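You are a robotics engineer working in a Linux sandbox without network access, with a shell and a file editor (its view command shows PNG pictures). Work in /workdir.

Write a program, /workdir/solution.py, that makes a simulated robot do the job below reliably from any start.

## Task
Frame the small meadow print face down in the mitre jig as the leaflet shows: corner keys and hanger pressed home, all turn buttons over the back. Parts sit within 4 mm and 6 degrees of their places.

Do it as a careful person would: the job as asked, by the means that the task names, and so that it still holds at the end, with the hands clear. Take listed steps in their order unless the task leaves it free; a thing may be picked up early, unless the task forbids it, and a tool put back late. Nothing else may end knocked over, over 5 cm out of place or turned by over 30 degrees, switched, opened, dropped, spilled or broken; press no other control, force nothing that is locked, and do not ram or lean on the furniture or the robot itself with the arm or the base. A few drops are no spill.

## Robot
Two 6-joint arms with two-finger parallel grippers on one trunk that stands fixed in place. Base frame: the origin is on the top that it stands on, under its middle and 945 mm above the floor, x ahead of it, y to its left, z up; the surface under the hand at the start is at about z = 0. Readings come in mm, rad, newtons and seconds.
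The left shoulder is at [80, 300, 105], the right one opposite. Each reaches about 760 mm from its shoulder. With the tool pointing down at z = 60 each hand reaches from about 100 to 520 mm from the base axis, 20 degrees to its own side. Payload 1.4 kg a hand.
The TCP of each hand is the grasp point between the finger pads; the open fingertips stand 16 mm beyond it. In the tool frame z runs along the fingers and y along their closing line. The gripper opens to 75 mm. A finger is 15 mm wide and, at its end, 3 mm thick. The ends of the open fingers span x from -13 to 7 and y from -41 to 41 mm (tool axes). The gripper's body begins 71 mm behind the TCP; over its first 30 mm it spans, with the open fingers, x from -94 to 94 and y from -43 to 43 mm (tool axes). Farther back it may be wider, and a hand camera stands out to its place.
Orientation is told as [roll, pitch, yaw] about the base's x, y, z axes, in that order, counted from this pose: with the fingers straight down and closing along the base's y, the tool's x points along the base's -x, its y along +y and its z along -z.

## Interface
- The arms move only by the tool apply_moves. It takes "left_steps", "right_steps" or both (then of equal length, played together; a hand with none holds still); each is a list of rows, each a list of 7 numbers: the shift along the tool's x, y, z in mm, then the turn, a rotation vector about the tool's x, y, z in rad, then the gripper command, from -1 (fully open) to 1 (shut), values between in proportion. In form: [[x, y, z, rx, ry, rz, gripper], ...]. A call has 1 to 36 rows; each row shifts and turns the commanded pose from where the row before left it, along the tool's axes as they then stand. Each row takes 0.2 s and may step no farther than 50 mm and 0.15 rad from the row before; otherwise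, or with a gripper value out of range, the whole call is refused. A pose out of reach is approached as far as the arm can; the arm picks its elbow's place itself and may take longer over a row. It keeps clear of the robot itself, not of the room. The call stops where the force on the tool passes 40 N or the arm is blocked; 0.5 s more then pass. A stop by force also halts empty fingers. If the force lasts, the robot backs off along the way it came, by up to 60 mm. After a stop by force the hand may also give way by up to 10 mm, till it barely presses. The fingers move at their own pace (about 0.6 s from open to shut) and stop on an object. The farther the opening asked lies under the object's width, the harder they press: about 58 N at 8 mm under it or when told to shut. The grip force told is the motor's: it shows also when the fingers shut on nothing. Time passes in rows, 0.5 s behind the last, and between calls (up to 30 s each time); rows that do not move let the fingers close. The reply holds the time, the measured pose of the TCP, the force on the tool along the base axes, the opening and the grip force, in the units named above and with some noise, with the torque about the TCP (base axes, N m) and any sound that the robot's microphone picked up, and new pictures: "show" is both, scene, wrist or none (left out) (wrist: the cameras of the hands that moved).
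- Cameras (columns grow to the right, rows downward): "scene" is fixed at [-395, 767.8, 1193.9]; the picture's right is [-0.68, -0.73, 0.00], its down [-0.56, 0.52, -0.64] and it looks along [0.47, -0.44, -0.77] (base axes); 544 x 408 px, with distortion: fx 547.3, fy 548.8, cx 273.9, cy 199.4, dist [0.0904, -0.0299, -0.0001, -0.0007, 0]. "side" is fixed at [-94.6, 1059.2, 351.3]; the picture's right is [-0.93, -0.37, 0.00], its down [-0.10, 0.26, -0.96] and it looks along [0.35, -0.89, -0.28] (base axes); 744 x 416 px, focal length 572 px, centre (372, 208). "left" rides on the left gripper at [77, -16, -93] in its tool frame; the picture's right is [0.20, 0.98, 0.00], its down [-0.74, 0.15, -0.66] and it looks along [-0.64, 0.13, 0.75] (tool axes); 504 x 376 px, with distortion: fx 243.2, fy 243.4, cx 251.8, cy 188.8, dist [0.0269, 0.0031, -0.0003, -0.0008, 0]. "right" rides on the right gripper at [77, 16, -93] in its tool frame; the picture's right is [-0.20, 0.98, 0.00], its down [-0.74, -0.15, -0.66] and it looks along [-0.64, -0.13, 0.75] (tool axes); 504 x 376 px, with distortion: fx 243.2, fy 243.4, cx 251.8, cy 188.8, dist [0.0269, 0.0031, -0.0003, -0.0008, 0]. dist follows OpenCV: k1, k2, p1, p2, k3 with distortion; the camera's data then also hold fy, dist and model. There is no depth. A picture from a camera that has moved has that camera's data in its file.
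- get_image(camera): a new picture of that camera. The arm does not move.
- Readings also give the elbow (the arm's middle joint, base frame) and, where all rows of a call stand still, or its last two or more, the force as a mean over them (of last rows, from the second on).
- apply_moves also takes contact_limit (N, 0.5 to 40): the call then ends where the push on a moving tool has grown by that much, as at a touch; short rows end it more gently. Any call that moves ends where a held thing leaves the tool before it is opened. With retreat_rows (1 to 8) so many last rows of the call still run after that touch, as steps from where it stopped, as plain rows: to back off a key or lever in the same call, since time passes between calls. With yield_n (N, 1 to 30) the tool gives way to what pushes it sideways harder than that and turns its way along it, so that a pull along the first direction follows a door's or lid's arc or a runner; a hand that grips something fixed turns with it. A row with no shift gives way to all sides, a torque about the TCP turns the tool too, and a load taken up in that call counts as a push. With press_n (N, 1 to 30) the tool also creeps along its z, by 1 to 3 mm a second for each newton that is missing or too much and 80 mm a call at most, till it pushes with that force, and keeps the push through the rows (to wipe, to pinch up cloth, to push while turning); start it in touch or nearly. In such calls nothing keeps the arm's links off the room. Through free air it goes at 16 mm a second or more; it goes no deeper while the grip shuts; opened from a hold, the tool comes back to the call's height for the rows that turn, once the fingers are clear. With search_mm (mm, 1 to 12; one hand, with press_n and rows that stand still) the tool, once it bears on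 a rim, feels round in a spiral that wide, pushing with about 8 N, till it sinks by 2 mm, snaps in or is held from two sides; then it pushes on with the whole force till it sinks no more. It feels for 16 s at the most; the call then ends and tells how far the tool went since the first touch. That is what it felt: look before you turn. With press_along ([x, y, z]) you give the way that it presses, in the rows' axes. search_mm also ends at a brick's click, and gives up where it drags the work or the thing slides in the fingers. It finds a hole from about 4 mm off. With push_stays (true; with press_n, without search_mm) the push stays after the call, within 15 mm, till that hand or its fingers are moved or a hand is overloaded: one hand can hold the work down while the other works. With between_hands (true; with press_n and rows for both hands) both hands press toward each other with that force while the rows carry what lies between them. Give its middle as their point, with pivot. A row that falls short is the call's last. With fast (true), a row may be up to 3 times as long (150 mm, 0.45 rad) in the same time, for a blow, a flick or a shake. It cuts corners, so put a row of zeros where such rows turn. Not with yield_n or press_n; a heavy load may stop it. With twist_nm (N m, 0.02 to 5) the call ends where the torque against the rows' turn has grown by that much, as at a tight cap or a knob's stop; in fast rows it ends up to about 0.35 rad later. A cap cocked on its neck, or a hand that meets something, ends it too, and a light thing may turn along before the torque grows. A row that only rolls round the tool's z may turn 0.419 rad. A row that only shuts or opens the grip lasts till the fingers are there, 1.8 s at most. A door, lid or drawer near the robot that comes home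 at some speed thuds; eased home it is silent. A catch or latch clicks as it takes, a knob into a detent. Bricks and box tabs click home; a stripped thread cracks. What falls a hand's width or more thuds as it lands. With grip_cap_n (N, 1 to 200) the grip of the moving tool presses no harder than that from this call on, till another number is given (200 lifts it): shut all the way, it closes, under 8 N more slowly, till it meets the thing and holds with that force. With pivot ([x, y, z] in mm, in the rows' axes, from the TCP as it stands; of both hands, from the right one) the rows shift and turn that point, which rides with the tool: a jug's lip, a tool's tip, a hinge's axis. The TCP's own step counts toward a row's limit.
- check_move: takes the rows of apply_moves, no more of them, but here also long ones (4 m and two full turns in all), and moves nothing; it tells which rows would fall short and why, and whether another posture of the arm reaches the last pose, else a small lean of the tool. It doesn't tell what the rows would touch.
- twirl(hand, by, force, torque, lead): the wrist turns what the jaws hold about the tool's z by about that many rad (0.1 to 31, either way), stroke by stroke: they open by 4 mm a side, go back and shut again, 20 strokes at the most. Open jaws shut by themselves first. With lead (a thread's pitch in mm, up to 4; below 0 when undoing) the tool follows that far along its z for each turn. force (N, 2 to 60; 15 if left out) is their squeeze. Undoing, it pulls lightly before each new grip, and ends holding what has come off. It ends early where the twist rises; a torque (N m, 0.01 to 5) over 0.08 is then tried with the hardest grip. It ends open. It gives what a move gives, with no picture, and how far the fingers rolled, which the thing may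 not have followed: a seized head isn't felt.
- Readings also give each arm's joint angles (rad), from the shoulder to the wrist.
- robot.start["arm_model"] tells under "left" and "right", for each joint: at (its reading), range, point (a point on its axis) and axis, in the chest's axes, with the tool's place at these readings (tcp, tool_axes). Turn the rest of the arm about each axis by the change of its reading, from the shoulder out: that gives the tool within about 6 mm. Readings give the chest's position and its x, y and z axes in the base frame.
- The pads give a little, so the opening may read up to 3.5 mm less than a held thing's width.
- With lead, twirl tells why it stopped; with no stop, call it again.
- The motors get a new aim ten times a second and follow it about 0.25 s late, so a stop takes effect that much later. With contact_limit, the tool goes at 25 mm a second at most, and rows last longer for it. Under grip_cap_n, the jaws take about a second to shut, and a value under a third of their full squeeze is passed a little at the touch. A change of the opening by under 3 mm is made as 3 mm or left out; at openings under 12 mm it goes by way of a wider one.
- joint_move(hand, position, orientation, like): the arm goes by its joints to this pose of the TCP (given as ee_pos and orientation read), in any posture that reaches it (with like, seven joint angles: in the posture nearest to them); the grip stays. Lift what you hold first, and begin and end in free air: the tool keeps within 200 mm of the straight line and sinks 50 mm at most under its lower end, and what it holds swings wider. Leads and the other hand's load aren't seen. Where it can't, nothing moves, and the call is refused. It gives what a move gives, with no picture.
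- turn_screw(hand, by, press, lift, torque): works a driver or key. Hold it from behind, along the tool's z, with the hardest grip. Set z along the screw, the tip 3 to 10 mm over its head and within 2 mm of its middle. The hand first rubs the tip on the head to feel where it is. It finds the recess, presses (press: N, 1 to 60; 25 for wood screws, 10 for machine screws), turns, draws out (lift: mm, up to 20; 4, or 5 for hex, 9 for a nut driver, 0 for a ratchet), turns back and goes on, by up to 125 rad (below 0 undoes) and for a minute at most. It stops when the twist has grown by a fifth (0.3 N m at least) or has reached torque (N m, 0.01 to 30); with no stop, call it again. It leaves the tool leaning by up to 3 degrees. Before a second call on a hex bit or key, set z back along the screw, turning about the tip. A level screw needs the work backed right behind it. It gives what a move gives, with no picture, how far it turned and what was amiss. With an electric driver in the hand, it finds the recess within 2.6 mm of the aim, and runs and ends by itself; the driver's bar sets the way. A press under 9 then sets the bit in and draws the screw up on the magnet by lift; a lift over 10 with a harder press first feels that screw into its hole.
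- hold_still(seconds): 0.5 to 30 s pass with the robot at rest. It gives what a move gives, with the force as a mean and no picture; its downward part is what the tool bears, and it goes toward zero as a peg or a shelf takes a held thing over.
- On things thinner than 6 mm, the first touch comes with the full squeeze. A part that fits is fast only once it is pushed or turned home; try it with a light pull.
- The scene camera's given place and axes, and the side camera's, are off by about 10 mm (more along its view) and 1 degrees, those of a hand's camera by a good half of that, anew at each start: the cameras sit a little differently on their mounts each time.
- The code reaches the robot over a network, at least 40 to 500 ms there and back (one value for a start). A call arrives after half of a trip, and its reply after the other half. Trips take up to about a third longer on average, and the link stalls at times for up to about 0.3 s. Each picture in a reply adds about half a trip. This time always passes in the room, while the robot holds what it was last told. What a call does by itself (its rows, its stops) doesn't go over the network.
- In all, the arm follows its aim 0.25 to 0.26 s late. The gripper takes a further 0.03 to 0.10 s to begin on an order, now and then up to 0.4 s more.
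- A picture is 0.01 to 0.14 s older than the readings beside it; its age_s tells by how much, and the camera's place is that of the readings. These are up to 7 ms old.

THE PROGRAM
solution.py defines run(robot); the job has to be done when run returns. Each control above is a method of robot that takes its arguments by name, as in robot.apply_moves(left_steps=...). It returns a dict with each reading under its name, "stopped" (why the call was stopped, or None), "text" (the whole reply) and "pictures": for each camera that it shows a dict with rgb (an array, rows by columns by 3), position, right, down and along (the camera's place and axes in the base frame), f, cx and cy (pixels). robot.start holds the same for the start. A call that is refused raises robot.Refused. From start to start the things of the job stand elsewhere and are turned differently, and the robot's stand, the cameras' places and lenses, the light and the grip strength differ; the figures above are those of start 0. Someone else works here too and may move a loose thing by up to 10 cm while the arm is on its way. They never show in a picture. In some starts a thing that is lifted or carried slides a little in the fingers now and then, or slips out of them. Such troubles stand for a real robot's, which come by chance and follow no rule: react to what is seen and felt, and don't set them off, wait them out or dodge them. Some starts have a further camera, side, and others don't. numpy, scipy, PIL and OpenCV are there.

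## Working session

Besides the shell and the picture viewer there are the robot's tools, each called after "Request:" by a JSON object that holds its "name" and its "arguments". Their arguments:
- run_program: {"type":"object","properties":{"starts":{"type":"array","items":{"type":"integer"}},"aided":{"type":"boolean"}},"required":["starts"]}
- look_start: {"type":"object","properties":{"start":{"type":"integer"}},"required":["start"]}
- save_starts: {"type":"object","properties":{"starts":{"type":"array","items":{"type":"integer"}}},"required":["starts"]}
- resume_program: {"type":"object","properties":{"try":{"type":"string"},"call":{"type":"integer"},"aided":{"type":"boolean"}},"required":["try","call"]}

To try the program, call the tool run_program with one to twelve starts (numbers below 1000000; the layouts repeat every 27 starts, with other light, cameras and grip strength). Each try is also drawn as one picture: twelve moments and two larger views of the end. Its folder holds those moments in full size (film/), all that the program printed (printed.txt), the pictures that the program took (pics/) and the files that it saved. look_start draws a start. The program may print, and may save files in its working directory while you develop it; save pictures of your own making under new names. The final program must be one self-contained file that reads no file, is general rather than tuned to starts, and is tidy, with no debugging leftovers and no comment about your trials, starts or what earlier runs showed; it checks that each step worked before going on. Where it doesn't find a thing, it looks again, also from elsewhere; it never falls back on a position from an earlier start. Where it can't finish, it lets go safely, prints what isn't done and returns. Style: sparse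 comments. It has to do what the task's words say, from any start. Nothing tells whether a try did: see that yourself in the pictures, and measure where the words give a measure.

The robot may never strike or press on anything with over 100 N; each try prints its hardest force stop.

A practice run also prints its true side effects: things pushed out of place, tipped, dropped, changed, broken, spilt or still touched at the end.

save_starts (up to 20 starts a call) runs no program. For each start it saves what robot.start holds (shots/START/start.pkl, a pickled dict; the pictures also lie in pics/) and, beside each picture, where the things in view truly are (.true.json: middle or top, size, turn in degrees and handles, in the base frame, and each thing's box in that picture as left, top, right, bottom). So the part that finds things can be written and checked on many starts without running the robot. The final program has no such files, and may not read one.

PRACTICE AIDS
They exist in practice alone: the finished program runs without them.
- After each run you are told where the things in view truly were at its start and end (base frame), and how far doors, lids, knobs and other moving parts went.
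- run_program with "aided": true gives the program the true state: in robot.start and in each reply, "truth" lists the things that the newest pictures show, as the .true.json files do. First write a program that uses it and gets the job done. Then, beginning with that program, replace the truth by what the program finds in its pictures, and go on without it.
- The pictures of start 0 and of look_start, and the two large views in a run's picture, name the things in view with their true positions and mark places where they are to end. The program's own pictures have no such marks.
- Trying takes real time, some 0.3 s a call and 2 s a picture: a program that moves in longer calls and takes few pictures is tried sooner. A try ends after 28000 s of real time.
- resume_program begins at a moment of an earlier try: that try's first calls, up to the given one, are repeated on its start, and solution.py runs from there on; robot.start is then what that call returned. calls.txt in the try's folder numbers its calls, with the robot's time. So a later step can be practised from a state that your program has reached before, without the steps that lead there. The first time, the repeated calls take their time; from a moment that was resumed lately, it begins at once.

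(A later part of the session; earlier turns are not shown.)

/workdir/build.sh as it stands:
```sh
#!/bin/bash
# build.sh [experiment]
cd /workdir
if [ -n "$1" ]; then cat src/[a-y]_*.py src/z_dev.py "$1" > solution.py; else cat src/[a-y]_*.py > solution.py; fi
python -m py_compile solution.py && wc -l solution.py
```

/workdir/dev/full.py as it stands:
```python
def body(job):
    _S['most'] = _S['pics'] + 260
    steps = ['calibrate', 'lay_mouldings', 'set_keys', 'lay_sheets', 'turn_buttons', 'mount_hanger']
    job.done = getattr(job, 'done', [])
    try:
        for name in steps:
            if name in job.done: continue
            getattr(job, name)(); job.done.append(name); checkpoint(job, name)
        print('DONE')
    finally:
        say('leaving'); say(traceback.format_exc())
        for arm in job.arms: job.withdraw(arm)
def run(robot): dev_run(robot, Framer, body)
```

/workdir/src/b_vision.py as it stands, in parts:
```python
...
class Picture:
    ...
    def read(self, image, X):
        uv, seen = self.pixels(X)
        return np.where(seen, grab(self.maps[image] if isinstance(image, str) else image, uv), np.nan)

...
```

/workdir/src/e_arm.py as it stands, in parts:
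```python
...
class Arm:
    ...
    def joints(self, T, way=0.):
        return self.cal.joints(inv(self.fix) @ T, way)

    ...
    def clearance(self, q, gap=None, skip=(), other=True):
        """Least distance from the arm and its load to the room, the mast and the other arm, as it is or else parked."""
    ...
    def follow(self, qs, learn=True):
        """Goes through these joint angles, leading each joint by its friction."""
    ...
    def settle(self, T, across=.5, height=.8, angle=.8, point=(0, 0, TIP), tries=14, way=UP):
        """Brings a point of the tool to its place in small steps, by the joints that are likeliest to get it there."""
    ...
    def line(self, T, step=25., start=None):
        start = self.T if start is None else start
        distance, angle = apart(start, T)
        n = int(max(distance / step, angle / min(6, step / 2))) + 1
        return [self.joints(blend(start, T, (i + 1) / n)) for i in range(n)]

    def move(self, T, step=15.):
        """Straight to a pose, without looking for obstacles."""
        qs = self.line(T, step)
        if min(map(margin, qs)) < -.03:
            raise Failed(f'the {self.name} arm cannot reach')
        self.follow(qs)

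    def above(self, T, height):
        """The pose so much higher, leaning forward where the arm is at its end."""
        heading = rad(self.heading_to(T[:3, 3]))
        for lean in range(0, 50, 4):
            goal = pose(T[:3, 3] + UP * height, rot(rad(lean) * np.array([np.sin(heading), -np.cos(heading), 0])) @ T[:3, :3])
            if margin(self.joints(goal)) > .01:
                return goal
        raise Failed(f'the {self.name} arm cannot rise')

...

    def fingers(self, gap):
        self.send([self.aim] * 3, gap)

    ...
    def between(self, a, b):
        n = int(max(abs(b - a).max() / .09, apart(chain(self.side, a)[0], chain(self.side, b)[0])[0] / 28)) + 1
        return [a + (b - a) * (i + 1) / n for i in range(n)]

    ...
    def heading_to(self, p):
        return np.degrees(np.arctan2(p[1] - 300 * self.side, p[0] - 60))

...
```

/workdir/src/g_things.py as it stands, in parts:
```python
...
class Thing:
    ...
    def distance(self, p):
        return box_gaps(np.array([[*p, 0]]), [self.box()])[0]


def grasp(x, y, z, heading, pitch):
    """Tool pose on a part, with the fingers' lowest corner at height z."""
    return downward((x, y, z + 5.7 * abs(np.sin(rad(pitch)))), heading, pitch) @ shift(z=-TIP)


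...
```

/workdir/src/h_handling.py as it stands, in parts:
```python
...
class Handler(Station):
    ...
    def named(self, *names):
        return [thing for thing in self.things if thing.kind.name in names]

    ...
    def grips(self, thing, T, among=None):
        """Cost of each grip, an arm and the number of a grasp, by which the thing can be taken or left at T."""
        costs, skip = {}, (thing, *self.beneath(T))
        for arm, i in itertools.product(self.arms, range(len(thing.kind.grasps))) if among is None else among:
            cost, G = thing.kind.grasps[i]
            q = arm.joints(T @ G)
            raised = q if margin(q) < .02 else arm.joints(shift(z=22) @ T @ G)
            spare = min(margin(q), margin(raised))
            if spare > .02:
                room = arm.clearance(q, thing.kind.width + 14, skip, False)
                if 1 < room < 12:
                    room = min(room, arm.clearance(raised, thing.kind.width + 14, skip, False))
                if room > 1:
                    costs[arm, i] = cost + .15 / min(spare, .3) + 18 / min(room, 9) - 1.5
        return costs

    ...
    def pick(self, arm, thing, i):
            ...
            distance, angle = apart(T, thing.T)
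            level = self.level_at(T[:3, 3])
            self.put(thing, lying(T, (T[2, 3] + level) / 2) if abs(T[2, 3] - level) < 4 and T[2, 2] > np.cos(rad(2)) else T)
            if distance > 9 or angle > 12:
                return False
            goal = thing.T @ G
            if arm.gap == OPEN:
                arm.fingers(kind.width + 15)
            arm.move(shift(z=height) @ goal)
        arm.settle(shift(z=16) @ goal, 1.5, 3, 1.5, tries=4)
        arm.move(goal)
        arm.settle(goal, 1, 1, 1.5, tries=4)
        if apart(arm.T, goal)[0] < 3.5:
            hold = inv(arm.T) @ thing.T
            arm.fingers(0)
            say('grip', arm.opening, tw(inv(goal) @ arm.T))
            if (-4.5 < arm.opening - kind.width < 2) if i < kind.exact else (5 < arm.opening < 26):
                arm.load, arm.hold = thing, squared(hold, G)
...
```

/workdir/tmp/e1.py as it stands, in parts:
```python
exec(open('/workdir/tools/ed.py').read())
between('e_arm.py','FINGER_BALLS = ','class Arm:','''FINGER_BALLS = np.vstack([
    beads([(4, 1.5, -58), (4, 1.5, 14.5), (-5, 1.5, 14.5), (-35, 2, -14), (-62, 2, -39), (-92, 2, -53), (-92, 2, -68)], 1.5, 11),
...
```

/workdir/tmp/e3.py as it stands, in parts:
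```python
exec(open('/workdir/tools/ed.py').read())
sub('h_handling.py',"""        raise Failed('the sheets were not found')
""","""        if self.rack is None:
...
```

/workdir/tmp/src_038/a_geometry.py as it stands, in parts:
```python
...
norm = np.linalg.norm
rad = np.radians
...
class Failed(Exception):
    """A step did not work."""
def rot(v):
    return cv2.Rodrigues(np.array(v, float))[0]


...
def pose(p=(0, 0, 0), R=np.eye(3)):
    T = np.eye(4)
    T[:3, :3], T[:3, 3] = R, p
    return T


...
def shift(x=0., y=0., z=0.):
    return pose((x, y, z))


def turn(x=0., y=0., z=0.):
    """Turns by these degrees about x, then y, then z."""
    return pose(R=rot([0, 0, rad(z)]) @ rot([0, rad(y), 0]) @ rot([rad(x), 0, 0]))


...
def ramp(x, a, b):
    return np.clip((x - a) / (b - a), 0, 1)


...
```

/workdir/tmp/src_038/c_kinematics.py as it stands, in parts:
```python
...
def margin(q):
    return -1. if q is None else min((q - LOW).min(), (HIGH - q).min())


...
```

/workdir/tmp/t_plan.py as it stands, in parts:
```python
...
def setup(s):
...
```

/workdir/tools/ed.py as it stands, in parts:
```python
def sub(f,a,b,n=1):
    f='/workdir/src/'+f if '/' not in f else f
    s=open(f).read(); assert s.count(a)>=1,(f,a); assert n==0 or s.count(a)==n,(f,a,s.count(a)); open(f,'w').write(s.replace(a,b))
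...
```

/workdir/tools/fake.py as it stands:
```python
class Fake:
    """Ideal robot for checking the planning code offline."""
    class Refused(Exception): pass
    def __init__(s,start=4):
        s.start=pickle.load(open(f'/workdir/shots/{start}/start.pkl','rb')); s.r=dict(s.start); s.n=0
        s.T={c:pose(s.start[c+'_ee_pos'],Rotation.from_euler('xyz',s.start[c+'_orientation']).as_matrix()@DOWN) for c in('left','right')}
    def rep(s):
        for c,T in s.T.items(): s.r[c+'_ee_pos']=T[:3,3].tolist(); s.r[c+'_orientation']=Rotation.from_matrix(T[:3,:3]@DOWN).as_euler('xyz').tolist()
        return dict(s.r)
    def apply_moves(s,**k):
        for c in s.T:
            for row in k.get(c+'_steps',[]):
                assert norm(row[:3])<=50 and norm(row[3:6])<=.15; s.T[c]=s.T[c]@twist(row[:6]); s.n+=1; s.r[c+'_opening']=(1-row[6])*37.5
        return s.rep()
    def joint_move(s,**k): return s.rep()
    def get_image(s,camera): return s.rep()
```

View /workdir/runs/024_start2/film.png

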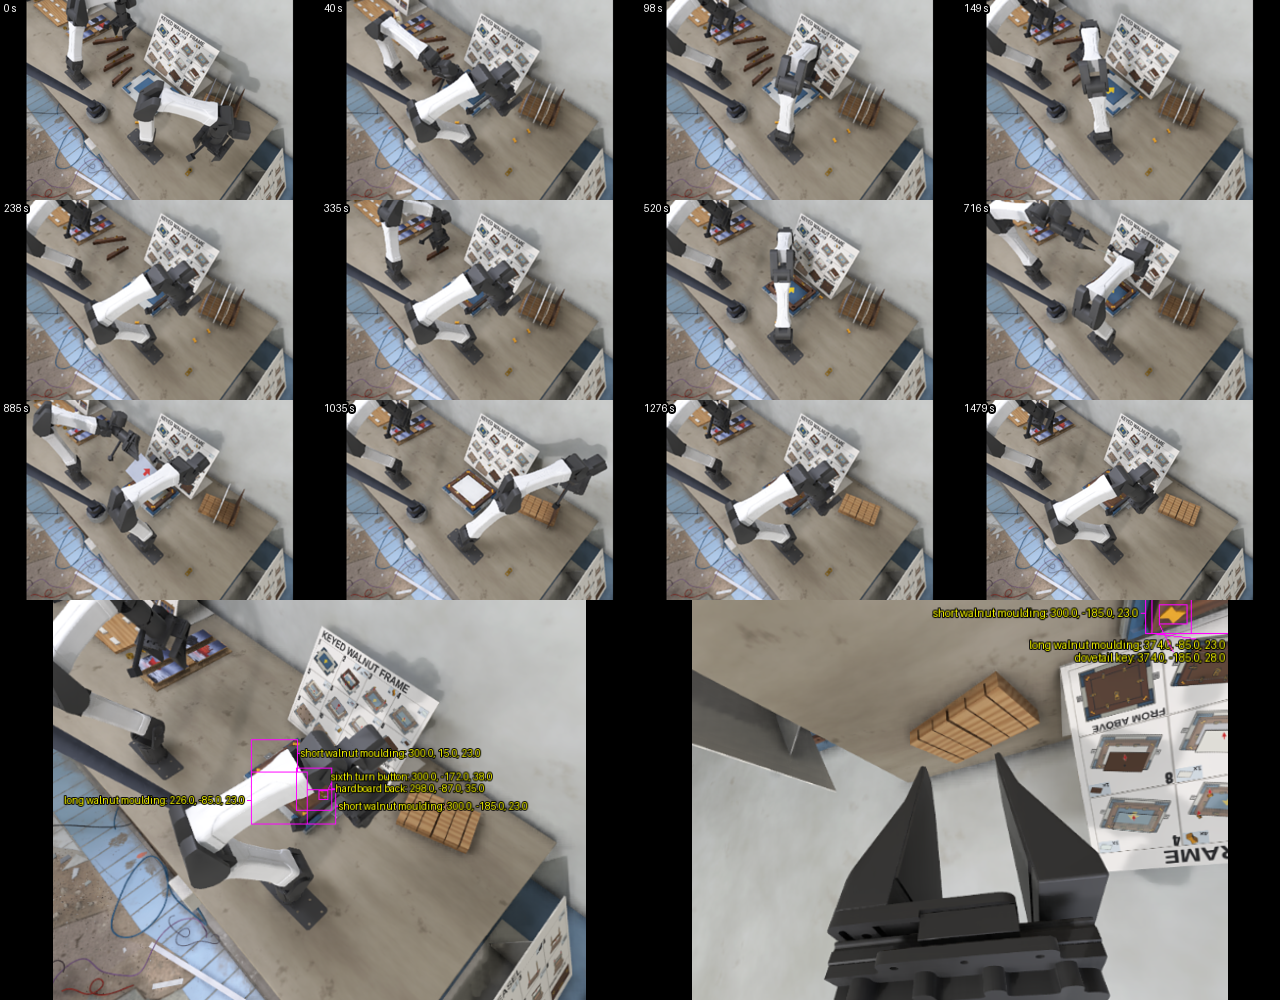

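```bash
cd /workdir && grep -A16 "plan key \[  80.03" runs/029_start11/log.txt | cut -c1-200; for r in 024 028 029 034 038; do echo -n "$r: "; for d in runs/${r}_*; do echo -n "${d#*start}($(grep -c ' grip ' $d/log.txt)) "; done; echo; done; cat > tmp/v.py <<'E'
exec(open('/workdir/tmp/t_plan.py').read().split("if __name__")[0])
j=setup(11); t=min(j.named('key'),key=lambda t:t.distance([80,-181,8])); arm=j.right
out=[]
for gap in 35,28,:
 for h in range(0,360,9):
  for pitch in (-30,-20,-10,0,18,35,50):
   for off in (0,-5,5):
    T=t.T@turn(z=h)@grasp(off,0,6,0,pitch); q=arm.joints(T)
    if margin(q)>.02: out.append((round(arm.clearance(q,gap,(t,'low','bench'),False),1),gap,h,pitch,off,round(margin(q),2),q[5].round(2)))
for o in sorted(out,reverse=True)[:24]: print(*o)
E
python tmp/v.py
```

```text
[399 p64] plan key [  80.03 -182.82    0.  ] 17.01 right 10 [269.88  69.53  17.1 ] -29.92 False
[402 p65] refit 0.0 0 [0. 0. 0. 0. 0. 0.]
[402 p65] TROUBLE the key is gone
[406 p66] TROUBLE no way [('key', array([  95.83, -261.14,    0.  ]))]
[409 p67] patch [217.1   48.82  41.  ]
[412 p68] anchor 0.95 377 [-0.27  0.52 -0.19  0.03  0.02  0.01]
[415 p69] TROUBLE no way [('key', array([  97.89, -259.97,    0.  ]))]
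[418 p70] TROUBLE no way [('key', array([  95.09, -261.61,    0.  ]))]
[418 p70] leaving
[418 p70] Traceback (most recent call last):
  File "solution.py", line 2119, in body
    getattr(job, name)(); job.done.append(name); checkpoint(job, name)
    ~~~~~~~~~~~~~~~~~~^^
  File "solution.py", line 1712, in set_keys
    self.fit_all([('key', self.jig @ corner @ shift(z=16)) for corner in CORNERS], self.press_key, near)
    ~~~~~~~~~~~~^^^^^^^^^^^^^^^^^^^^^^^^^^^^^^^^^^^^^^^^^^^^^^^^^^^^^^^^^^^^^^^^^^^^^^^^^^^^^^^^^^^^^^^^
  File "solution.py", line 1617, in fit_all
024: 1(9) 2(18) 3(0) 4(6) 5(8) 7(8) 
028: 1(11) 11(16) 12(6) 13(14) 19(17) 25(0) 26(17) 3(0) 4(16) 5(15) 7(5) 8(5) 
029: 1(15) 11(10) 12(17) 13(14) 25(17) 3(16) 6(11) 7(17) 8(7) 9(17) 
034: 1(16) 27(11) 29(18) 37(17) 41(16) 42(10) 43(16) 6(17) 8(18) 
038: 27(18) 41(17) 42(16) 65(11) 71(18) 72(17) 74(17) 75(18) 78(5) 
8.2 35 261 -30 5 0.29 0.08
7.4 35 252 -20 5 0.39 0.17
7.3 35 252 -30 5 0.3 0.14
7.3 28 261 -30 5 0.29 0.08
6.6 28 252 -20 5 0.39 0.17
6.5 28 252 -30 5 0.3 0.14
5.6 35 261 -20 5 0.39 0.09
5.6 28 261 -20 5 0.39 0.09
5.4 35 270 -30 5 0.29 0.01
5.0 28 270 -30 5 0.29 0.01
4.6 35 243 -20 5 0.4 0.25
4.5 35 243 -30 5 0.31 0.21
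4.4 28 243 -20 5 0.4 0.25
4.3 35 243 -10 5 0.48 0.3
4.3 28 243 -30 5 0.31 0.21
4.0 28 243 -10 5 0.48 0.3
3.5 35 261 -30 0 0.3 0.08
2.7 35 252 -20 0 0.4 0.17
2.6 35 252 -30 0 0.31 0.14
2.6 28 261 -30 0 0.3 0.08
2.5 35 261 -20 0 0.39 0.09
2.5 28 261 -20 0 0.39 0.09
2.1 28 234 -20 5 0.41 0.33
1.9 28 252 -20 0 0.4 0.17
```

```bash
cd /workdir && python - <<'E'
exec(open('/workdir/tools/ed.py').read())
between('e_arm.py',"    def above(self, T, height):","    def fingers(self, gap):",'''    def over(self, T, height):
        """The pose so much higher and, beside the arm's foot, a little away from it."""
        out = T[:2, 3] - [60, 300 * self.side]
        return shift(*out / norm(out) * .45 * height * ramp(norm(out), 175, 135), height) @ T

    def above(self, T, height):
        """The same, leaning forward where the arm is at its end."""
        heading = rad(self.heading_to(T[:3, 3]))
        for lean in range(0, 50, 4):
            goal = pose(self.over(T, height)[:3, 3], rot(rad(lean) * np.array([np.sin(heading), -np.cos(heading), 0])) @ T[:3, :3])
            if margin(self.joints(goal)) > .01:
                return goal
        raise Failed(f'the {self.name} arm cannot rise')

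    def lift(self, height, step=15.):
        first = self.over(self.T, min(height, 25))
        if height > 25 and margin(self.joints(first)) > 0:
            return self.follow(self.line(first, step) + self.line(self.above(self.T, height), step, first))
        return self.move(self.above(self.T, height), step)

''')
sub('h_handling.py',"arm.joints(shift(z=22) @ T @ G)","arm.joints(arm.over(T @ G, 22))")
sub('h_handling.py',"            arm.move(shift(z=height) @ goal)\n        arm.settle(shift(z=16) @ goal, 1.5, 3, 1.5, tries=4)","            arm.move(arm.over(goal, height))\n        arm.settle(arm.over(goal, 16), 1.5, 3, 1.5, tries=4)")
E
python tmp/t_plan.py 11 0 & python tmp/t_plan.py 3 13; wait
```

```text
3 115.0 [2, 2, 4, 1] L(7 s)LLL LRrLrL 12 12 20 20 20 rL
11 115.0 [2, 2, 4, 1] LLLlL rLRrLrR 14 14 21 22 22 R
0 115.0 [2, 2, 4, 1] l(14 s)LLLL LRlLrL 10 11 16 18 19 R
13 -85.0 [2, 2, 4, 1] l(13 s)RRLlR RRrRrR 12 11 20 20 18 rR
```

```bash
cd /workdir && ./build.sh dev/full.py && timeout 500 python tmp/t_mock.py 2>&1 | tail -n 5
```

```text
2194 solution.py
search None
carry None
press_hanger Failed the hanger is not where it was put
withdraw None
withdraw None
```

Request:
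{"name": "run_program", "arguments": {"starts": [27,71,75,65,50,53,51,31,32,34], "aided": true}}

```text
start 27: the program ran to its end; ended at 1767 s after 1120 calls; force stops 0; side effects: none; picture: runs/042_start27/film.png
truly, at the start (base frame, mm): long walnut moulding middle [353.0, 373.0, 11.0], turned -3.0 degrees; short walnut moulding middle [117.0, 434.0, 11.0], turned -170.0 degrees; long walnut moulding middle [257.0, 590.0, 11.0], turned 18.0 degrees; short walnut moulding middle [236.0, 303.0, 11.0], turned -171.0 degrees; acrylic glazing middle [468.0, -185.0, 70.0], turned -4.0 degrees; window mount middle [462.0, -256.0, 70.0], turned -4.0 degrees; small meadow print middle [470.0, -149.0, 70.0], turned -4.0 degrees; foam filler sheet middle [465.0, -222.0, 70.0], turned -4.0 degrees; hardboard back middle [459.0, -296.0, 70.0], turned -4.0 degrees; dovetail key middle [119.0, 3.0, 8.0], turned 127.0 degrees; dovetail key middle [128.0, -182.0, 8.0], turned 106.0 degrees; dovetail key middle [328.0, -236.0, 8.0], turned -19.0 degrees; dovetail key middle [249.0, -56.0, 8.0], turned -85.0 degrees; press-on hanger middle [384.0, -360.0, 5.0], turned -82.0 degrees; second turn button middle [403.0, 373.0, 26.0], turned to 0.0 degrees (shut 0.0, open 110.0); first turn button middle [324.0, 377.0, 26.0], turned to 0.0 degrees (shut 0.0, open 110.0)
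truly, at the end (base frame, mm): long walnut moulding middle [226.0, 115.0, 23.0], turned -90.0 degrees; short walnut moulding middle [300.0, 214.0, 23.0], turned 180.0 degrees; long walnut moulding middle [374.0, 115.0, 23.0], turned 90.0 degrees; short walnut moulding middle [300.0, 15.0, 23.0], turned 0.0 degrees; acrylic glazing middle [300.0, 114.0, 21.0], turned -90.0 degrees; window mount middle [299.0, 114.0, 23.0], turned -90.0 degrees; small meadow print middle [299.0, 114.0, 25.0], turned -90.0 degrees; foam filler sheet middle [299.0, 115.0, 28.0], turned -90.0 degrees; hardboard back middle [300.0, 113.0, 35.0], turned -90.0 degrees; dovetail key middle [225.0, 215.0, 28.0], turned 89.0 degrees; dovetail key middle [374.0, 15.0, 28.0], turned 89.0 degrees; dovetail key middle [375.0, 214.0, 28.0], turned 2.0 degrees; press-on hanger middle [332.0, 113.0, 38.0], turned -88.0 degrees; third turn button middle [300.0, 202.0, 38.0], turned to 90.3 degrees (shut 0.0, open 110.0); first turn button middle [238.0, 154.0, 38.0], turned to 89.4 degrees (shut 0.0, open 110.0); fifth turn button middle [362.0, 154.0, 38.0], turned to 89.8 degrees (shut 0.0, open 110.0)
truly, parts that move: second turn button turns from 0 (shut) to 110 (open) degrees: 0 at the start, 0 to 89.7 on the way, 89.7 at the end; first turn button turns from 0 (shut) to 110 (open) degrees: 0 at the start, 0 to 89.4 on the way, 89.4 at the end; third turn button turns from 0 (shut) to 110 (open) degrees: 0 at the start, 0 to 90.3 on the way, 90.3 at the end; fourth turn button turns from 0 (shut) to 110 (open) degrees: 0 at the start, 0 to 89.8 on the way, 89.8 at the end; sixth turn button turns from 0 (shut) to 110 (open) degrees: 0 at the start, 0 to 89.8 on the way, 89.8 at the end; fifth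 turn button turns from 0 (shut) to 110 (open) degrees: 0 at the start, 0 to 89.8 on the way, 89.8 at the end
DONE

start 71: the program ran to its end; ended at 1615 s after 955 calls; force stops 0; side effects: none; picture: runs/042_start71/film.png
truly, at the start (base frame, mm): long walnut moulding middle [277.0, 144.0, 11.0], turned 16.0 degrees; short walnut moulding middle [446.0, 309.0, 11.0], turned -5.0 degrees; long walnut moulding middle [345.0, 402.0, 11.0], turned 167.0 degrees; short walnut moulding middle [414.0, 230.0, 11.0], turned -1.0 degrees; acrylic glazing middle [415.0, -384.0, 70.0], turned -5.0 degrees; window mount middle [408.0, -456.0, 70.0], turned -5.0 degrees; small meadow print middle [418.0, -348.0, 70.0], turned -5.0 degrees; foam filler sheet middle [411.0, -421.0, 70.0], turned -5.0 degrees; hardboard back middle [404.0, -495.0, 70.0], turned -5.0 degrees; dovetail key middle [138.0, -505.0, 8.0], turned -99.0 degrees; dovetail key middle [238.0, -240.0, 8.0], turned 135.0 degrees; dovetail key middle [461.0, -582.0, 8.0], turned 123.0 degrees; dovetail key middle [159.0, -399.0, 8.0], turned 40.0 degrees; press-on hanger middle [360.0, -256.0, 5.0], turned -140.0 degrees; third turn button middle [456.0, 310.0, 26.0], turned to 0.0 degrees (shut 0.0, open 110.0); sixth turn button middle [424.0, 231.0, 26.0], turned to 0.0 degrees (shut 0.0, open 110.0)
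truly, at the end (base frame, mm): long walnut moulding middle [374.0, -85.0, 23.0], turned 90.0 degrees; short walnut moulding middle [301.0, 15.0, 23.0], turned 180.0 degrees; long walnut moulding middle [226.0, -86.0, 23.0], turned -90.0 degrees; short walnut moulding middle [300.0, -185.0, 23.0], turned 0.0 degrees; acrylic glazing middle [301.0, -85.0, 21.0], turned -91.0 degrees; window mount middle [299.0, -86.0, 23.0], turned -90.0 degrees; small meadow print middle [299.0, -86.0, 25.0], turned -90.0 degrees; foam filler sheet middle [300.0, -86.0, 28.0], turned -91.0 degrees; hardboard back middle [299.0, -86.0, 35.0], turned -90.0 degrees; dovetail key middle [375.0, 15.0, 28.0], turned 1.0 degrees; dovetail key middle [225.0, -185.0, 28.0], turned -180.0 degrees; dovetail key middle [225.0, 14.0, 28.0], turned -90.0 degrees; dovetail key middle [374.0, -185.0, 28.0], turned 91.0 degrees; press-on hanger middle [331.0, -86.0, 38.0], turned -89.0 degrees; wave print middle [293.0, 585.0, 21.0], turned -90.0 degrees; slotted sheet holder middle [411.0, -422.0, 13.0], turned -95.0 degrees
truly, parts that move: third turn button turns from 0 (shut) to 110 (open) degrees: 0 at the start, 0 to 89.9 on the way, 89.9 at the end; sixth turn button turns from 0 (shut) to 110 (open) degrees: 0 at the start, 0 to 89.9 on the way, 89.9 at the end; fifth turn button turns from 0 (shut) to 110 (open) degrees: 0 at the start, 0 to 89.7 on the way, 89.7 at the end; fourth turn button turns from 0 (shut) to 110 (open) degrees: 0 at the start, 0 to 89.9 on the way, 89.9 at the end; first turn button turns from 0 (shut) to 110 (open) degrees: 0 at the start, 0 to 89.8 on the way, 89.8 at the end; second turn button turns from 0 (shut) to 110 (open) degrees: 0 at the start, 0 to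 89.8 on the way, 89.8 at the end
DONE

start 75: the program ran to its end; ended at 454 s after 233 calls; force stops 0; side effects: none; picture: runs/042_start75/film.png
truly, at the start (base frame, mm): long walnut moulding middle [205.0, 153.0, 11.0], turned -179.0 degrees; short walnut moulding middle [316.0, 332.0, 11.0], turned -13.0 degrees; long walnut moulding middle [388.0, 459.0, 11.0], turned 177.0 degrees; short walnut moulding middle [468.0, 185.0, 11.0], turned -2.0 degrees; acrylic glazing middle [488.0, -380.0, 70.0], turned -5.0 degrees; window mount middle [481.0, -452.0, 70.0], turned -5.0 degrees; small meadow print middle [491.0, -343.0, 70.0], turned -5.0 degrees; foam filler sheet middle [484.0, -417.0, 70.0], turned -5.0 degrees; hardboard back middle [478.0, -491.0, 70.0], turned -5.0 degrees; dovetail key middle [374.0, -243.0, 8.0], turned 56.0 degrees; dovetail key middle [255.0, -361.0, 8.0], turned -75.0 degrees; dovetail key middle [240.0, -514.0, 8.0], turned 109.0 degrees; dovetail key middle [270.0, -458.0, 8.0], turned -47.0 degrees; press-on hanger middle [147.0, -269.0, 5.0], turned -175.0 degrees; third turn button middle [326.0, 331.0, 26.0], turned to 0.0 degrees (shut 0.0, open 110.0); sixth turn button middle [478.0, 187.0, 26.0], turned to 0.0 degrees (shut 0.0, open 110.0)
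truly, at the end (base frame, mm): long walnut moulding middle [374.0, -86.0, 23.0], turned 90.0 degrees; short walnut moulding middle [300.0, -185.0, 23.0], turned 0.0 degrees; long walnut moulding middle [226.0, -86.0, 23.0], turned -90.0 degrees; short walnut moulding middle [547.0, 157.0, 11.0], turned -2.0 degrees; acrylic glazing middle [488.0, -380.0, 70.0], turned -5.0 degrees; window mount middle [481.0, -452.0, 70.0], turned -5.0 degrees; small meadow print middle [491.0, -343.0, 70.0], turned -5.0 degrees; foam filler sheet middle [484.0, -417.0, 70.0], turned -5.0 degrees; hardboard back middle [478.0, -491.0, 70.0], turned -5.0 degrees; dovetail key middle [374.0, -243.0, 8.0], turned 56.0 degrees; dovetail key middle [255.0, -361.0, 8.0], turned -75.0 degrees; dovetail key middle [240.0, -514.0, 8.0], turned 109.0 degrees; dovetail key middle [270.0, -458.0, 8.0], turned -47.0 degrees; press-on hanger middle [147.0, -269.0, 5.0], turned -175.0 degrees; wave print middle [293.0, 585.0, 21.0], turned -90.0 degrees; third turn button middle [310.0, -183.0, 38.0], turned to 0.0 degrees (shut 0.0, open 110.0)
truly, parts that move: third turn button turns from 0 (shut) to 110 (open) degrees: 0 at the start, 0 to 0 on the way, 0 at the end; sixth turn button turns from 0 (shut) to 110 (open) degrees: 0 at the start, 0 to 0 on the way, 0 at the end; fifth turn button turns from 0 (shut) to 110 (open) degrees: 0 at the start, 0 to 0 on the way, 0 at the end; first turn button turns from 0 (shut) to 110 (open) degrees: 0 at the start, 0 to 0 on the way, 0 at the end; second turn button turns from 0 (shut) to 110 (open) degrees: 0 at the start, 0 to 0 on the way, 0 at the end; fourth turn button turns from 0 (shut) to 110 (open) degrees: 0 at the start, 0 to 0 on the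 way, 0 at the end
<run_path>.Failed: a short could not be fitted

start 65: the program ran to its end; ended at 1741 s after 911 calls; force stops 0; side effects: none; picture: runs/042_start65/film.png
truly, at the start (base frame, mm): long walnut moulding middle [255.0, 360.0, 11.0], turned -3.0 degrees; short walnut moulding middle [411.0, 536.0, 11.0], turned 6.0 degrees; long walnut moulding middle [414.0, 598.0, 11.0], turned 2.0 degrees; short walnut moulding middle [418.0, 451.0, 11.0], turned -13.0 degrees; acrylic glazing middle [396.0, -180.0, 70.0], turned 5.0 degrees; window mount middle [402.0, -252.0, 70.0], turned 5.0 degrees; small meadow print middle [393.0, -144.0, 70.0], turned 5.0 degrees; foam filler sheet middle [399.0, -217.0, 70.0], turned 5.0 degrees; hardboard back middle [405.0, -291.0, 70.0], turned 5.0 degrees; dovetail key middle [80.0, -181.0, 8.0], turned -146.0 degrees; dovetail key middle [164.0, -377.0, 8.0], turned -93.0 degrees; dovetail key middle [464.0, -377.0, 8.0], turned 61.0 degrees; dovetail key middle [361.0, -381.0, 8.0], turned 39.0 degrees; press-on hanger middle [221.0, -110.0, 5.0], turned 41.0 degrees; second turn button middle [305.0, 359.0, 26.0], turned to 0.0 degrees (shut 0.0, open 110.0); sixth turn button middle [428.0, 451.0, 26.0], turned to 0.0 degrees (shut 0.0, open 110.0)
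truly, at the end (base frame, mm): long walnut moulding middle [374.0, 115.0, 23.0], turned 90.0 degrees; short walnut moulding middle [300.0, 214.0, 23.0], turned 180.0 degrees; long walnut moulding middle [226.0, 115.0, 23.0], turned -90.0 degrees; short walnut moulding middle [300.0, 15.0, 23.0], turned 0.0 degrees; acrylic glazing middle [299.0, 114.0, 21.0], turned -90.0 degrees; window mount middle [301.0, 114.0, 23.0], turned -90.0 degrees; small meadow print middle [300.0, 115.0, 25.0], turned -90.0 degrees; foam filler sheet middle [301.0, 116.0, 28.0], turned -90.0 degrees; hardboard back middle [301.0, 116.0, 35.0], turned -90.0 degrees; dovetail key middle [225.0, 15.0, 28.0], turned -180.0 degrees; dovetail key middle [226.0, 215.0, 28.0], turned -89.0 degrees; dovetail key middle [374.0, 15.0, 28.0], turned -91.0 degrees; dovetail key middle [375.0, 215.0, 28.0], turned -179.0 degrees; press-on hanger middle [333.0, 116.0, 38.0], turned -89.0 degrees; third turn button middle [300.0, 202.0, 38.0], turned to 89.9 degrees (shut 0.0, open 110.0); fourth turn button middle [238.0, 154.0, 38.0], turned to 89.3 degrees (shut 0.0, open 110.0)
truly, parts that move: second turn button turns from 0 (shut) to 110 (open) degrees: 0 at the start, 0 to 89.9 on the way, 89.9 at the end; sixth turn button turns from 0 (shut) to 110 (open) degrees: 0 at the start, 0 to 89.7 on the way, 89.7 at the end; first turn button turns from 0 (shut) to 110 (open) degrees: 0 at the start, 0 to 89.8 on the way, 89.8 at the end; third turn button turns from 0 (shut) to 110 (open) degrees: 0 at the start, 0 to 89.9 on the way, 89.9 at the end; fourth turn button turns from 0 (shut) to 110 (open) degrees: 0 at the start, 0 to 89.3 on the way, 89.3 at the end; fifth turn button turns from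 0 (shut) to 110 (open) degrees: 0 at the start, 0 to 89.7 on the way, 89.7 at the end
DONE

start 50: the program ran to its end; ended at 1538 s after 921 calls; force stops 0; side effects: none; picture: runs/042_start50/film.png
truly, at the start (base frame, mm): long walnut moulding middle [361.0, 375.0, 11.0], turned 3.0 degrees; short walnut moulding middle [281.0, 550.0, 11.0], turned -4.0 degrees; long walnut moulding middle [380.0, 619.0, 11.0], turned 0.0 degrees; short walnut moulding middle [286.0, 469.0, 11.0], turned -1.0 degrees; acrylic glazing middle [479.0, -173.0, 70.0], turned 2.0 degrees; window mount middle [480.0, -243.0, 70.0], turned 2.0 degrees; small meadow print middle [478.0, -137.0, 70.0], turned 2.0 degrees; foam filler sheet middle [481.0, -210.0, 70.0], turned 2.0 degrees; hardboard back middle [484.0, -286.0, 69.0], turned 2.0 degrees; dovetail key middle [299.0, -306.0, 8.0], turned 162.0 degrees; dovetail key middle [326.0, -140.0, 8.0], turned -113.0 degrees; dovetail key middle [414.0, -397.0, 8.0], turned 148.0 degrees; dovetail key middle [216.0, -91.0, 8.0], turned 157.0 degrees; press-on hanger middle [254.0, -363.0, 5.0], turned 165.0 degrees; second turn button middle [411.0, 380.0, 26.0], turned to 0.0 degrees (shut 0.0, open 110.0); first turn button middle [332.0, 376.0, 26.0], turned to 0.0 degrees (shut 0.0, open 110.0)
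truly, at the end (base frame, mm): long walnut moulding middle [374.0, 115.0, 23.0], turned 90.0 degrees; short walnut moulding middle [300.0, 214.0, 23.0], turned 180.0 degrees; long walnut moulding middle [226.0, 115.0, 23.0], turned -90.0 degrees; short walnut moulding middle [300.0, 15.0, 23.0], turned 0.0 degrees; acrylic glazing middle [299.0, 114.0, 21.0], turned -90.0 degrees; window mount middle [299.0, 114.0, 23.0], turned -90.0 degrees; small meadow print middle [299.0, 114.0, 25.0], turned -90.0 degrees; foam filler sheet middle [300.0, 113.0, 28.0], turned -90.0 degrees; hardboard back middle [298.0, 113.0, 35.0], turned -90.0 degrees; dovetail key middle [225.0, 15.0, 28.0], turned 180.0 degrees; dovetail key middle [225.0, 215.0, 28.0], turned 90.0 degrees; dovetail key middle [374.0, 15.0, 28.0], turned 90.0 degrees; dovetail key middle [374.0, 215.0, 28.0], turned 1.0 degrees; press-on hanger middle [330.0, 114.0, 38.0], turned -89.0 degrees; third turn button middle [300.0, 202.0, 38.0], turned to 90.1 degrees (shut 0.0, open 110.0); fourth turn button middle [238.0, 154.0, 38.0], turned to 89.6 degrees (shut 0.0, open 110.0)
truly, parts that move: second turn button turns from 0 (shut) to 110 (open) degrees: 0 at the start, 0 to 89.9 on the way, 89.9 at the end; first turn button turns from 0 (shut) to 110 (open) degrees: 0 at the start, 0 to 89.9 on the way, 89.9 at the end; sixth turn button turns from 0 (shut) to 110 (open) degrees: 0 at the start, 0 to 89.5 on the way, 89.5 at the end; third turn button turns from 0 (shut) to 110 (open) degrees: 0 at the start, 0 to 90.1 on the way, 90.1 at the end; fifth turn button turns from 0 (shut) to 110 (open) degrees: 0 at the start, 0 to 89.5 on the way, 89.5 at the end; fourth turn button turns from 0 (shut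) to 110 (open) degrees: 0 at the start, 0 to 89.6 on the way, 89.6 at the end
DONE

start 53: the program ran to its end; ended at 1315 s after 797 calls; force stops 0; side effects: none; picture: runs/042_start53/film.png
truly, at the start (base frame, mm): long walnut moulding middle [254.0, 304.0, 11.0], turned -5.0 degrees; short walnut moulding middle [358.0, 503.0, 11.0], turned 2.0 degrees; long walnut moulding middle [366.0, 580.0, 11.0], turned -165.0 degrees; short walnut moulding middle [277.0, 401.0, 11.0], turned -7.0 degrees; acrylic glazing middle [484.0, -213.0, 70.0], turned -21.0 degrees; window mount middle [457.0, -280.0, 70.0], turned -21.0 degrees; small meadow print middle [497.0, -180.0, 70.0], turned -21.0 degrees; foam filler sheet middle [470.0, -248.0, 70.0], turned -21.0 degrees; hardboard back middle [443.0, -317.0, 70.0], turned -21.0 degrees; dovetail key middle [317.0, -222.0, 8.0], turned -32.0 degrees; dovetail key middle [175.0, -306.0, 8.0], turned -10.0 degrees; dovetail key middle [202.0, -249.0, 8.0], turned 7.0 degrees; dovetail key middle [287.0, -313.0, 8.0], turned -91.0 degrees; press-on hanger middle [246.0, -187.0, 5.0], turned 85.0 degrees; second turn button middle [303.0, 301.0, 26.0], turned to 0.0 degrees (shut 0.0, open 110.0); sixth turn button middle [288.0, 402.0, 26.0], turned to 0.0 degrees (shut 0.0, open 110.0)
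truly, at the end (base frame, mm): long walnut moulding middle [225.0, 115.0, 23.0], turned -90.0 degrees; short walnut moulding middle [299.0, 215.0, 23.0], turned -180.0 degrees; long walnut moulding middle [374.0, 115.0, 23.0], turned 90.0 degrees; short walnut moulding middle [300.0, 15.0, 23.0], turned 0.0 degrees; window mount middle [300.0, 113.0, 23.0], turned -90.0 degrees; small meadow print middle [297.0, 137.0, 37.0], turned -87.0 degrees; foam filler sheet middle [470.0, -248.0, 70.0], turned -21.0 degrees; hardboard back middle [443.0, -317.0, 70.0], turned -21.0 degrees; dovetail key middle [225.0, 15.0, 28.0], turned -1.0 degrees; dovetail key middle [225.0, 215.0, 28.0], turned -89.0 degrees; dovetail key middle [375.0, 15.0, 28.0], turned -90.0 degrees; dovetail key middle [374.0, 215.0, 28.0], turned -1.0 degrees; press-on hanger middle [246.0, -187.0, 5.0], turned 85.0 degrees; third turn button middle [289.0, 213.0, 38.0], turned to 0.3 degrees (shut 0.0, open 110.0); first turn button middle [227.0, 144.0, 38.0], turned to 0.0 degrees (shut 0.0, open 110.0); fifth turn button middle [372.0, 165.0, 38.0], turned to 0.0 degrees (shut 0.0, open 110.0)
truly, parts that move: second turn button turns from 0 (shut) to 110 (open) degrees: 0 at the start, 0 to 0 on the way, 0 at the end; sixth turn button turns from 0 (shut) to 110 (open) degrees: 0 at the start, 0 to 0 on the way, 0 at the end; first turn button turns from 0 (shut) to 110 (open) degrees: 0 at the start, 0 to 0 on the way, 0 at the end; third turn button turns from 0 (shut) to 110 (open) degrees: 0 at the start, 0 to 13.1 on the way, 0.3 at the end; fifth turn button turns from 0 (shut) to 110 (open) degrees: 0 at the start, 0 to 0 on the way, 0 at the end; fourth turn button turns from 0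 (shut) to 110 (open) degrees: 0 at the start, 0 to 0 on the way, 0 at the end
<run_path>.Failed: the print does not lie flat in the frame

start 51: the program ran to its end; ended at 17 s after 9 calls; force stops 0; side effects: none; picture: runs/042_start51/film.png
truly, at the start (base frame, mm): long walnut moulding middle [268.0, 130.0, 11.0], turned 160.0 degrees; short walnut moulding middle [342.0, 254.0, 11.0], turned -2.0 degrees; long walnut moulding middle [365.0, 361.0, 11.0], turned 0.0 degrees; short walnut moulding middle [437.0, 442.0, 11.0], turned 2.0 degrees; acrylic glazing middle [395.0, -449.0, 70.0], turned -17.0 degrees; window mount middle [374.0, -518.0, 70.0], turned -17.0 degrees; small meadow print middle [405.0, -414.0, 70.0], turned -17.0 degrees; foam filler sheet middle [384.0, -485.0, 70.0], turned -17.0 degrees; hardboard back middle [363.0, -556.0, 70.0], turned -17.0 degrees; dovetail key middle [218.0, -335.0, 8.0], turned 152.0 degrees; dovetail key middle [144.0, -484.0, 8.0], turned -156.0 degrees; dovetail key middle [253.0, -382.0, 8.0], turned 124.0 degrees; dovetail key middle [381.0, -248.0, 8.0], turned -78.0 degrees; press-on hanger middle [107.0, -151.0, 5.0], turned -43.0 degrees; third turn button middle [352.0, 256.0, 26.0], turned to 0.0 degrees (shut 0.0, open 110.0); fifth turn button middle [415.0, 363.0, 26.0], turned to 0.0 degrees (shut 0.0, open 110.0)
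truly, at the end (base frame, mm): long walnut moulding middle [268.0, 130.0, 11.0], turned 160.0 degrees; short walnut moulding middle [342.0, 254.0, 11.0], turned -2.0 degrees; long walnut moulding middle [365.0, 361.0, 11.0], turned 0.0 degrees; short walnut moulding middle [437.0, 442.0, 11.0], turned 2.0 degrees; acrylic glazing middle [395.0, -449.0, 70.0], turned -17.0 degrees; window mount middle [374.0, -518.0, 70.0], turned -17.0 degrees; small meadow print middle [405.0, -414.0, 70.0], turned -17.0 degrees; foam filler sheet middle [384.0, -485.0, 70.0], turned -17.0 degrees; hardboard back middle [363.0, -556.0, 70.0], turned -17.0 degrees; dovetail key middle [218.0, -335.0, 8.0], turned 152.0 degrees; dovetail key middle [144.0, -484.0, 8.0], turned -156.0 degrees; dovetail key middle [253.0, -382.0, 8.0], turned 124.0 degrees; dovetail key middle [381.0, -248.0, 8.0], turned -78.0 degrees; press-on hanger middle [107.0, -151.0, 5.0], turned -43.0 degrees; second turn button middle [220.0, 145.0, 26.0], turned to 0.0 degrees (shut 0.0, open 110.0); first turn button middle [294.0, 118.0, 26.0], turned to 0.0 degrees (shut 0.0, open 110.0)
truly, parts that move: third turn button turns from 0 (shut) to 110 (open) degrees: 0 at the start, 0 to 0 on the way, 0 at the end; fifth turn button turns from 0 (shut) to 110 (open) degrees: 0 at the start, 0 to 0 on the way, 0 at the end; fourth turn button turns from 0 (shut) to 110 (open) degrees: 0 at the start, 0 to 0 on the way, 0 at the end; second turn button turns from 0 (shut) to 110 (open) degrees: 0 at the start, 0 to 0 on the way, 0 at the end; first turn button turns from 0 (shut) to 110 (open) degrees: 0 at the start, 0 to 0 on the way, 0 at the end
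<run_path>.Failed: the left arm cannot reach

start 31: the program ran to its end; ended at 1680 s after 889 calls; force stops 0; side effects: none; picture: runs/042_start31/film.png
truly, at the start (base frame, mm): long walnut moulding middle [283.0, 107.0, 11.0], turned -167.0 degrees; short walnut moulding middle [359.0, 297.0, 11.0], turned 0.0 degrees; long walnut moulding middle [323.0, 399.0, 11.0], turned -27.0 degrees; short walnut moulding middle [333.0, 209.0, 11.0], turned -161.0 degrees; acrylic glazing middle [440.0, -385.0, 70.0], turned 0.0 degrees; window mount middle [440.0, -457.0, 70.0], turned 0.0 degrees; small meadow print middle [440.0, -350.0, 70.0], turned 0.0 degrees; foam filler sheet middle [440.0, -422.0, 70.0], turned 0.0 degrees; hardboard back middle [440.0, -497.0, 70.0], turned 0.0 degrees; dovetail key middle [309.0, -443.0, 8.0], turned 95.0 degrees; dovetail key middle [283.0, -283.0, 8.0], turned 89.0 degrees; dovetail key middle [174.0, -334.0, 8.0], turned 98.0 degrees; dovetail key middle [297.0, -593.0, 8.0], turned -50.0 degrees; press-on hanger middle [124.0, -475.0, 5.0], turned 156.0 degrees; third turn button middle [369.0, 299.0, 26.0], turned to 0.0 degrees (shut 0.0, open 110.0); fifth turn button middle [368.0, 378.0, 26.0], turned to 0.0 degrees (shut 0.0, open 110.0)
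truly, at the end (base frame, mm): long walnut moulding middle [374.0, -85.0, 23.0], turned 90.0 degrees; short walnut moulding middle [300.0, -185.0, 23.0], turned 0.0 degrees; long walnut moulding middle [226.0, -85.0, 23.0], turned -90.0 degrees; short walnut moulding middle [300.0, 14.0, 23.0], turned 180.0 degrees; acrylic glazing middle [301.0, -86.0, 21.0], turned -91.0 degrees; window mount middle [301.0, -86.0, 23.0], turned -91.0 degrees; small meadow print middle [299.0, -86.0, 25.0], turned -90.0 degrees; foam filler sheet middle [300.0, -86.0, 28.0], turned -90.0 degrees; hardboard back middle [300.0, -86.0, 35.0], turned -90.0 degrees; dovetail key middle [225.0, -185.0, 28.0], turned -178.0 degrees; dovetail key middle [375.0, 15.0, 28.0], turned 179.0 degrees; dovetail key middle [225.0, 15.0, 28.0], turned 91.0 degrees; dovetail key middle [374.0, -185.0, 28.0], turned -90.0 degrees; press-on hanger middle [332.0, -86.0, 38.0], turned -89.0 degrees; wave print middle [293.0, 585.0, 21.0], turned -90.0 degrees; third turn button middle [300.0, -173.0, 38.0], turned to 89.2 degrees (shut 0.0, open 110.0)
truly, parts that move: third turn button turns from 0 (shut) to 110 (open) degrees: 0 at the start, 0 to 89.2 on the way, 89.2 at the end; fifth turn button turns from 0 (shut) to 110 (open) degrees: 0 at the start, 0 to 90 on the way, 90 at the end; fourth turn button turns from 0 (shut) to 110 (open) degrees: 0 at the start, 0 to 89.7 on the way, 89.7 at the end; sixth turn button turns from 0 (shut) to 110 (open) degrees: 0 at the start, 0 to 90 on the way, 90 at the end; second turn button turns from 0 (shut) to 110 (open) degrees: 0 at the start, 0 to 90.1 on the way, 90.1 at the end; first turn button turns from 0 (shut) to 110 (open) degrees: 0 at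 the start, 0 to 89.7 on the way, 89.7 at the end
DONE

start 32: the program ran to its end; ended at 1708 s after 990 calls; force stops 0; side effects: none; picture: runs/042_start32/film.png
truly, at the start (base frame, mm): long walnut moulding middle [408.0, 188.0, 11.0], turned -6.0 degrees; short walnut moulding middle [117.0, 103.0, 11.0], turned 174.0 degrees; long walnut moulding middle [394.0, 398.0, 11.0], turned 19.0 degrees; short walnut moulding middle [323.0, 276.0, 11.0], turned -178.0 degrees; acrylic glazing middle [450.0, -386.0, 70.0], turned -4.0 degrees; window mount middle [445.0, -458.0, 70.0], turned -4.0 degrees; small meadow print middle [453.0, -350.0, 70.0], turned -4.0 degrees; foam filler sheet middle [448.0, -423.0, 70.0], turned -4.0 degrees; hardboard back middle [442.0, -497.0, 70.0], turned -4.0 degrees; dovetail key middle [151.0, -534.0, 8.0], turned -5.0 degrees; dovetail key middle [371.0, -556.0, 8.0], turned 15.0 degrees; dovetail key middle [174.0, -475.0, 8.0], turned -60.0 degrees; press-on hanger middle [279.0, -469.0, 5.0], turned 3.0 degrees; sixth turn button middle [313.0, 274.0, 26.0], turned to 0.0 degrees (shut 0.0, open 110.0); fourth turn button middle [366.0, 390.0, 26.0], turned to 0.0 degrees (shut 0.0, open 110.0); first turn button middle [379.0, 193.0, 26.0], turned to 0.0 degrees (shut 0.0, open 110.0)
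truly, at the end (base frame, mm): long walnut moulding middle [226.0, -85.0, 23.0], turned -90.0 degrees; short walnut moulding middle [300.0, -185.0, 23.0], turned 0.0 degrees; long walnut moulding middle [374.0, -85.0, 23.0], turned 90.0 degrees; short walnut moulding middle [300.0, 14.0, 23.0], turned 180.0 degrees; acrylic glazing middle [300.0, -85.0, 21.0], turned -91.0 degrees; window mount middle [300.0, -86.0, 23.0], turned -90.0 degrees; small meadow print middle [300.0, -86.0, 25.0], turned -90.0 degrees; foam filler sheet middle [301.0, -85.0, 28.0], turned -90.0 degrees; hardboard back middle [301.0, -86.0, 35.0], turned -90.0 degrees; dovetail key middle [374.0, -185.0, 28.0], turned 90.0 degrees; dovetail key middle [225.0, -185.0, 28.0], turned 0.0 degrees; press-on hanger middle [332.0, -86.0, 38.0], turned -89.0 degrees; wave print middle [293.0, 585.0, 21.0], turned -90.0 degrees; bow print middle [293.0, 675.0, 21.0], turned -90.0 degrees; third turn button middle [300.0, -173.0, 38.0], turned to 89.1 degrees (shut 0.0, open 110.0); slotted sheet holder middle [448.0, -423.0, 13.0], turned -94.0 degrees
truly, parts that move: sixth turn button turns from 0 (shut) to 110 (open) degrees: 0 at the start, 0 to 89.7 on the way, 89.7 at the end; fourth turn button turns from 0 (shut) to 110 (open) degrees: 0 at the start, 0 to 89.8 on the way, 89.8 at the end; first turn button turns from 0 (shut) to 110 (open) degrees: 0 at the start, 0 to 89.7 on the way, 89.7 at the end; third turn button turns from 0 (shut) to 110 (open) degrees: 0 at the start, 0 to 89.1 on the way, 89.1 at the end; second turn button turns from 0 (shut) to 110 (open) degrees: 0 at the start, 0 to 90.1 on the way, 90.1 at the end; fifth turn button turns from 0 (shut) to 110 (open)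 degrees: 0 at the start, 0 to 90 on the way, 90 at the end
DONE

start 34: the program ran to its end; ended at 1821 s after 948 calls; force stops 0; side effects: none; picture: runs/042_start34/film.png
truly, at the start (base frame, mm): long walnut moulding middle [499.0, 367.0, 11.0], turned -4.0 degrees; short walnut moulding middle [485.0, 456.0, 11.0], turned 15.0 degrees; long walnut moulding middle [390.0, 604.0, 11.0], turned 0.0 degrees; short walnut moulding middle [176.0, 458.0, 11.0], turned 159.0 degrees; acrylic glazing middle [507.0, -185.0, 70.0], turned -3.0 degrees; window mount middle [504.0, -259.0, 70.0], turned -3.0 degrees; small meadow print middle [510.0, -151.0, 70.0], turned -3.0 degrees; foam filler sheet middle [506.0, -224.0, 70.0], turned -3.0 degrees; hardboard back middle [502.0, -298.0, 70.0], turned -3.0 degrees; dovetail key middle [375.0, -236.0, 8.0], turned -85.0 degrees; dovetail key middle [258.0, -115.0, 8.0], turned -38.0 degrees; dovetail key middle [103.0, -151.0, 8.0], turned -64.0 degrees; dovetail key middle [337.0, -305.0, 8.0], turned -58.0 degrees; press-on hanger middle [306.0, -352.0, 5.0], turned -94.0 degrees; first turn button middle [470.0, 371.0, 26.0], turned to 0.0 degrees (shut 0.0, open 110.0); second turn button middle [549.0, 366.0, 26.0], turned to 0.0 degrees (shut 0.0, open 110.0)
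truly, at the end (base frame, mm): long walnut moulding middle [226.0, 114.0, 23.0], turned -90.0 degrees; short walnut moulding middle [301.0, 214.0, 23.0], turned -180.0 degrees; long walnut moulding middle [374.0, 115.0, 23.0], turned 90.0 degrees; short walnut moulding middle [299.0, 15.0, 23.0], turned 0.0 degrees; acrylic glazing middle [300.0, 114.0, 21.0], turned -90.0 degrees; window mount middle [299.0, 114.0, 23.0], turned -90.0 degrees; small meadow print middle [300.0, 114.0, 25.0], turned -90.0 degrees; foam filler sheet middle [300.0, 114.0, 28.0], turned -90.0 degrees; hardboard back middle [299.0, 114.0, 35.0], turned -90.0 degrees; dovetail key middle [225.0, 15.0, 28.0], turned 179.0 degrees; dovetail key middle [375.0, 215.0, 28.0], turned 179.0 degrees; dovetail key middle [374.0, 15.0, 28.0], turned 88.0 degrees; dovetail key middle [226.0, 214.0, 28.0], turned -90.0 degrees; press-on hanger middle [331.0, 114.0, 38.0], turned -89.0 degrees; third turn button middle [301.0, 202.0, 38.0], turned to 89.4 degrees (shut 0.0, open 110.0); first turn button middle [238.0, 154.0, 38.0], turned to 89.2 degrees (shut 0.0, open 110.0)
truly, parts that move: first turn button turns from 0 (shut) to 110 (open) degrees: 0 at the start, 0 to 89.2 on the way, 89.2 at the end; second turn button turns from 0 (shut) to 110 (open) degrees: 0 at the start, 0 to 89.2 on the way, 89.2 at the end; sixth turn button turns from 0 (shut) to 110 (open) degrees: 0 at the start, 0 to 89.6 on the way, 89.6 at the end; fourth turn button turns from 0 (shut) to 110 (open) degrees: 0 at the start, 0 to 89.5 on the way, 89.5 at the end; third turn button turns from 0 (shut) to 110 (open) degrees: 0 at the start, 0 to 89.4 on the way, 89.4 at the end; fifth turn button turns from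 0 (shut) to 110 (open) degrees: 0 at the start, 0 to 89.3 on the way, 89.3 at the end
DONE
```

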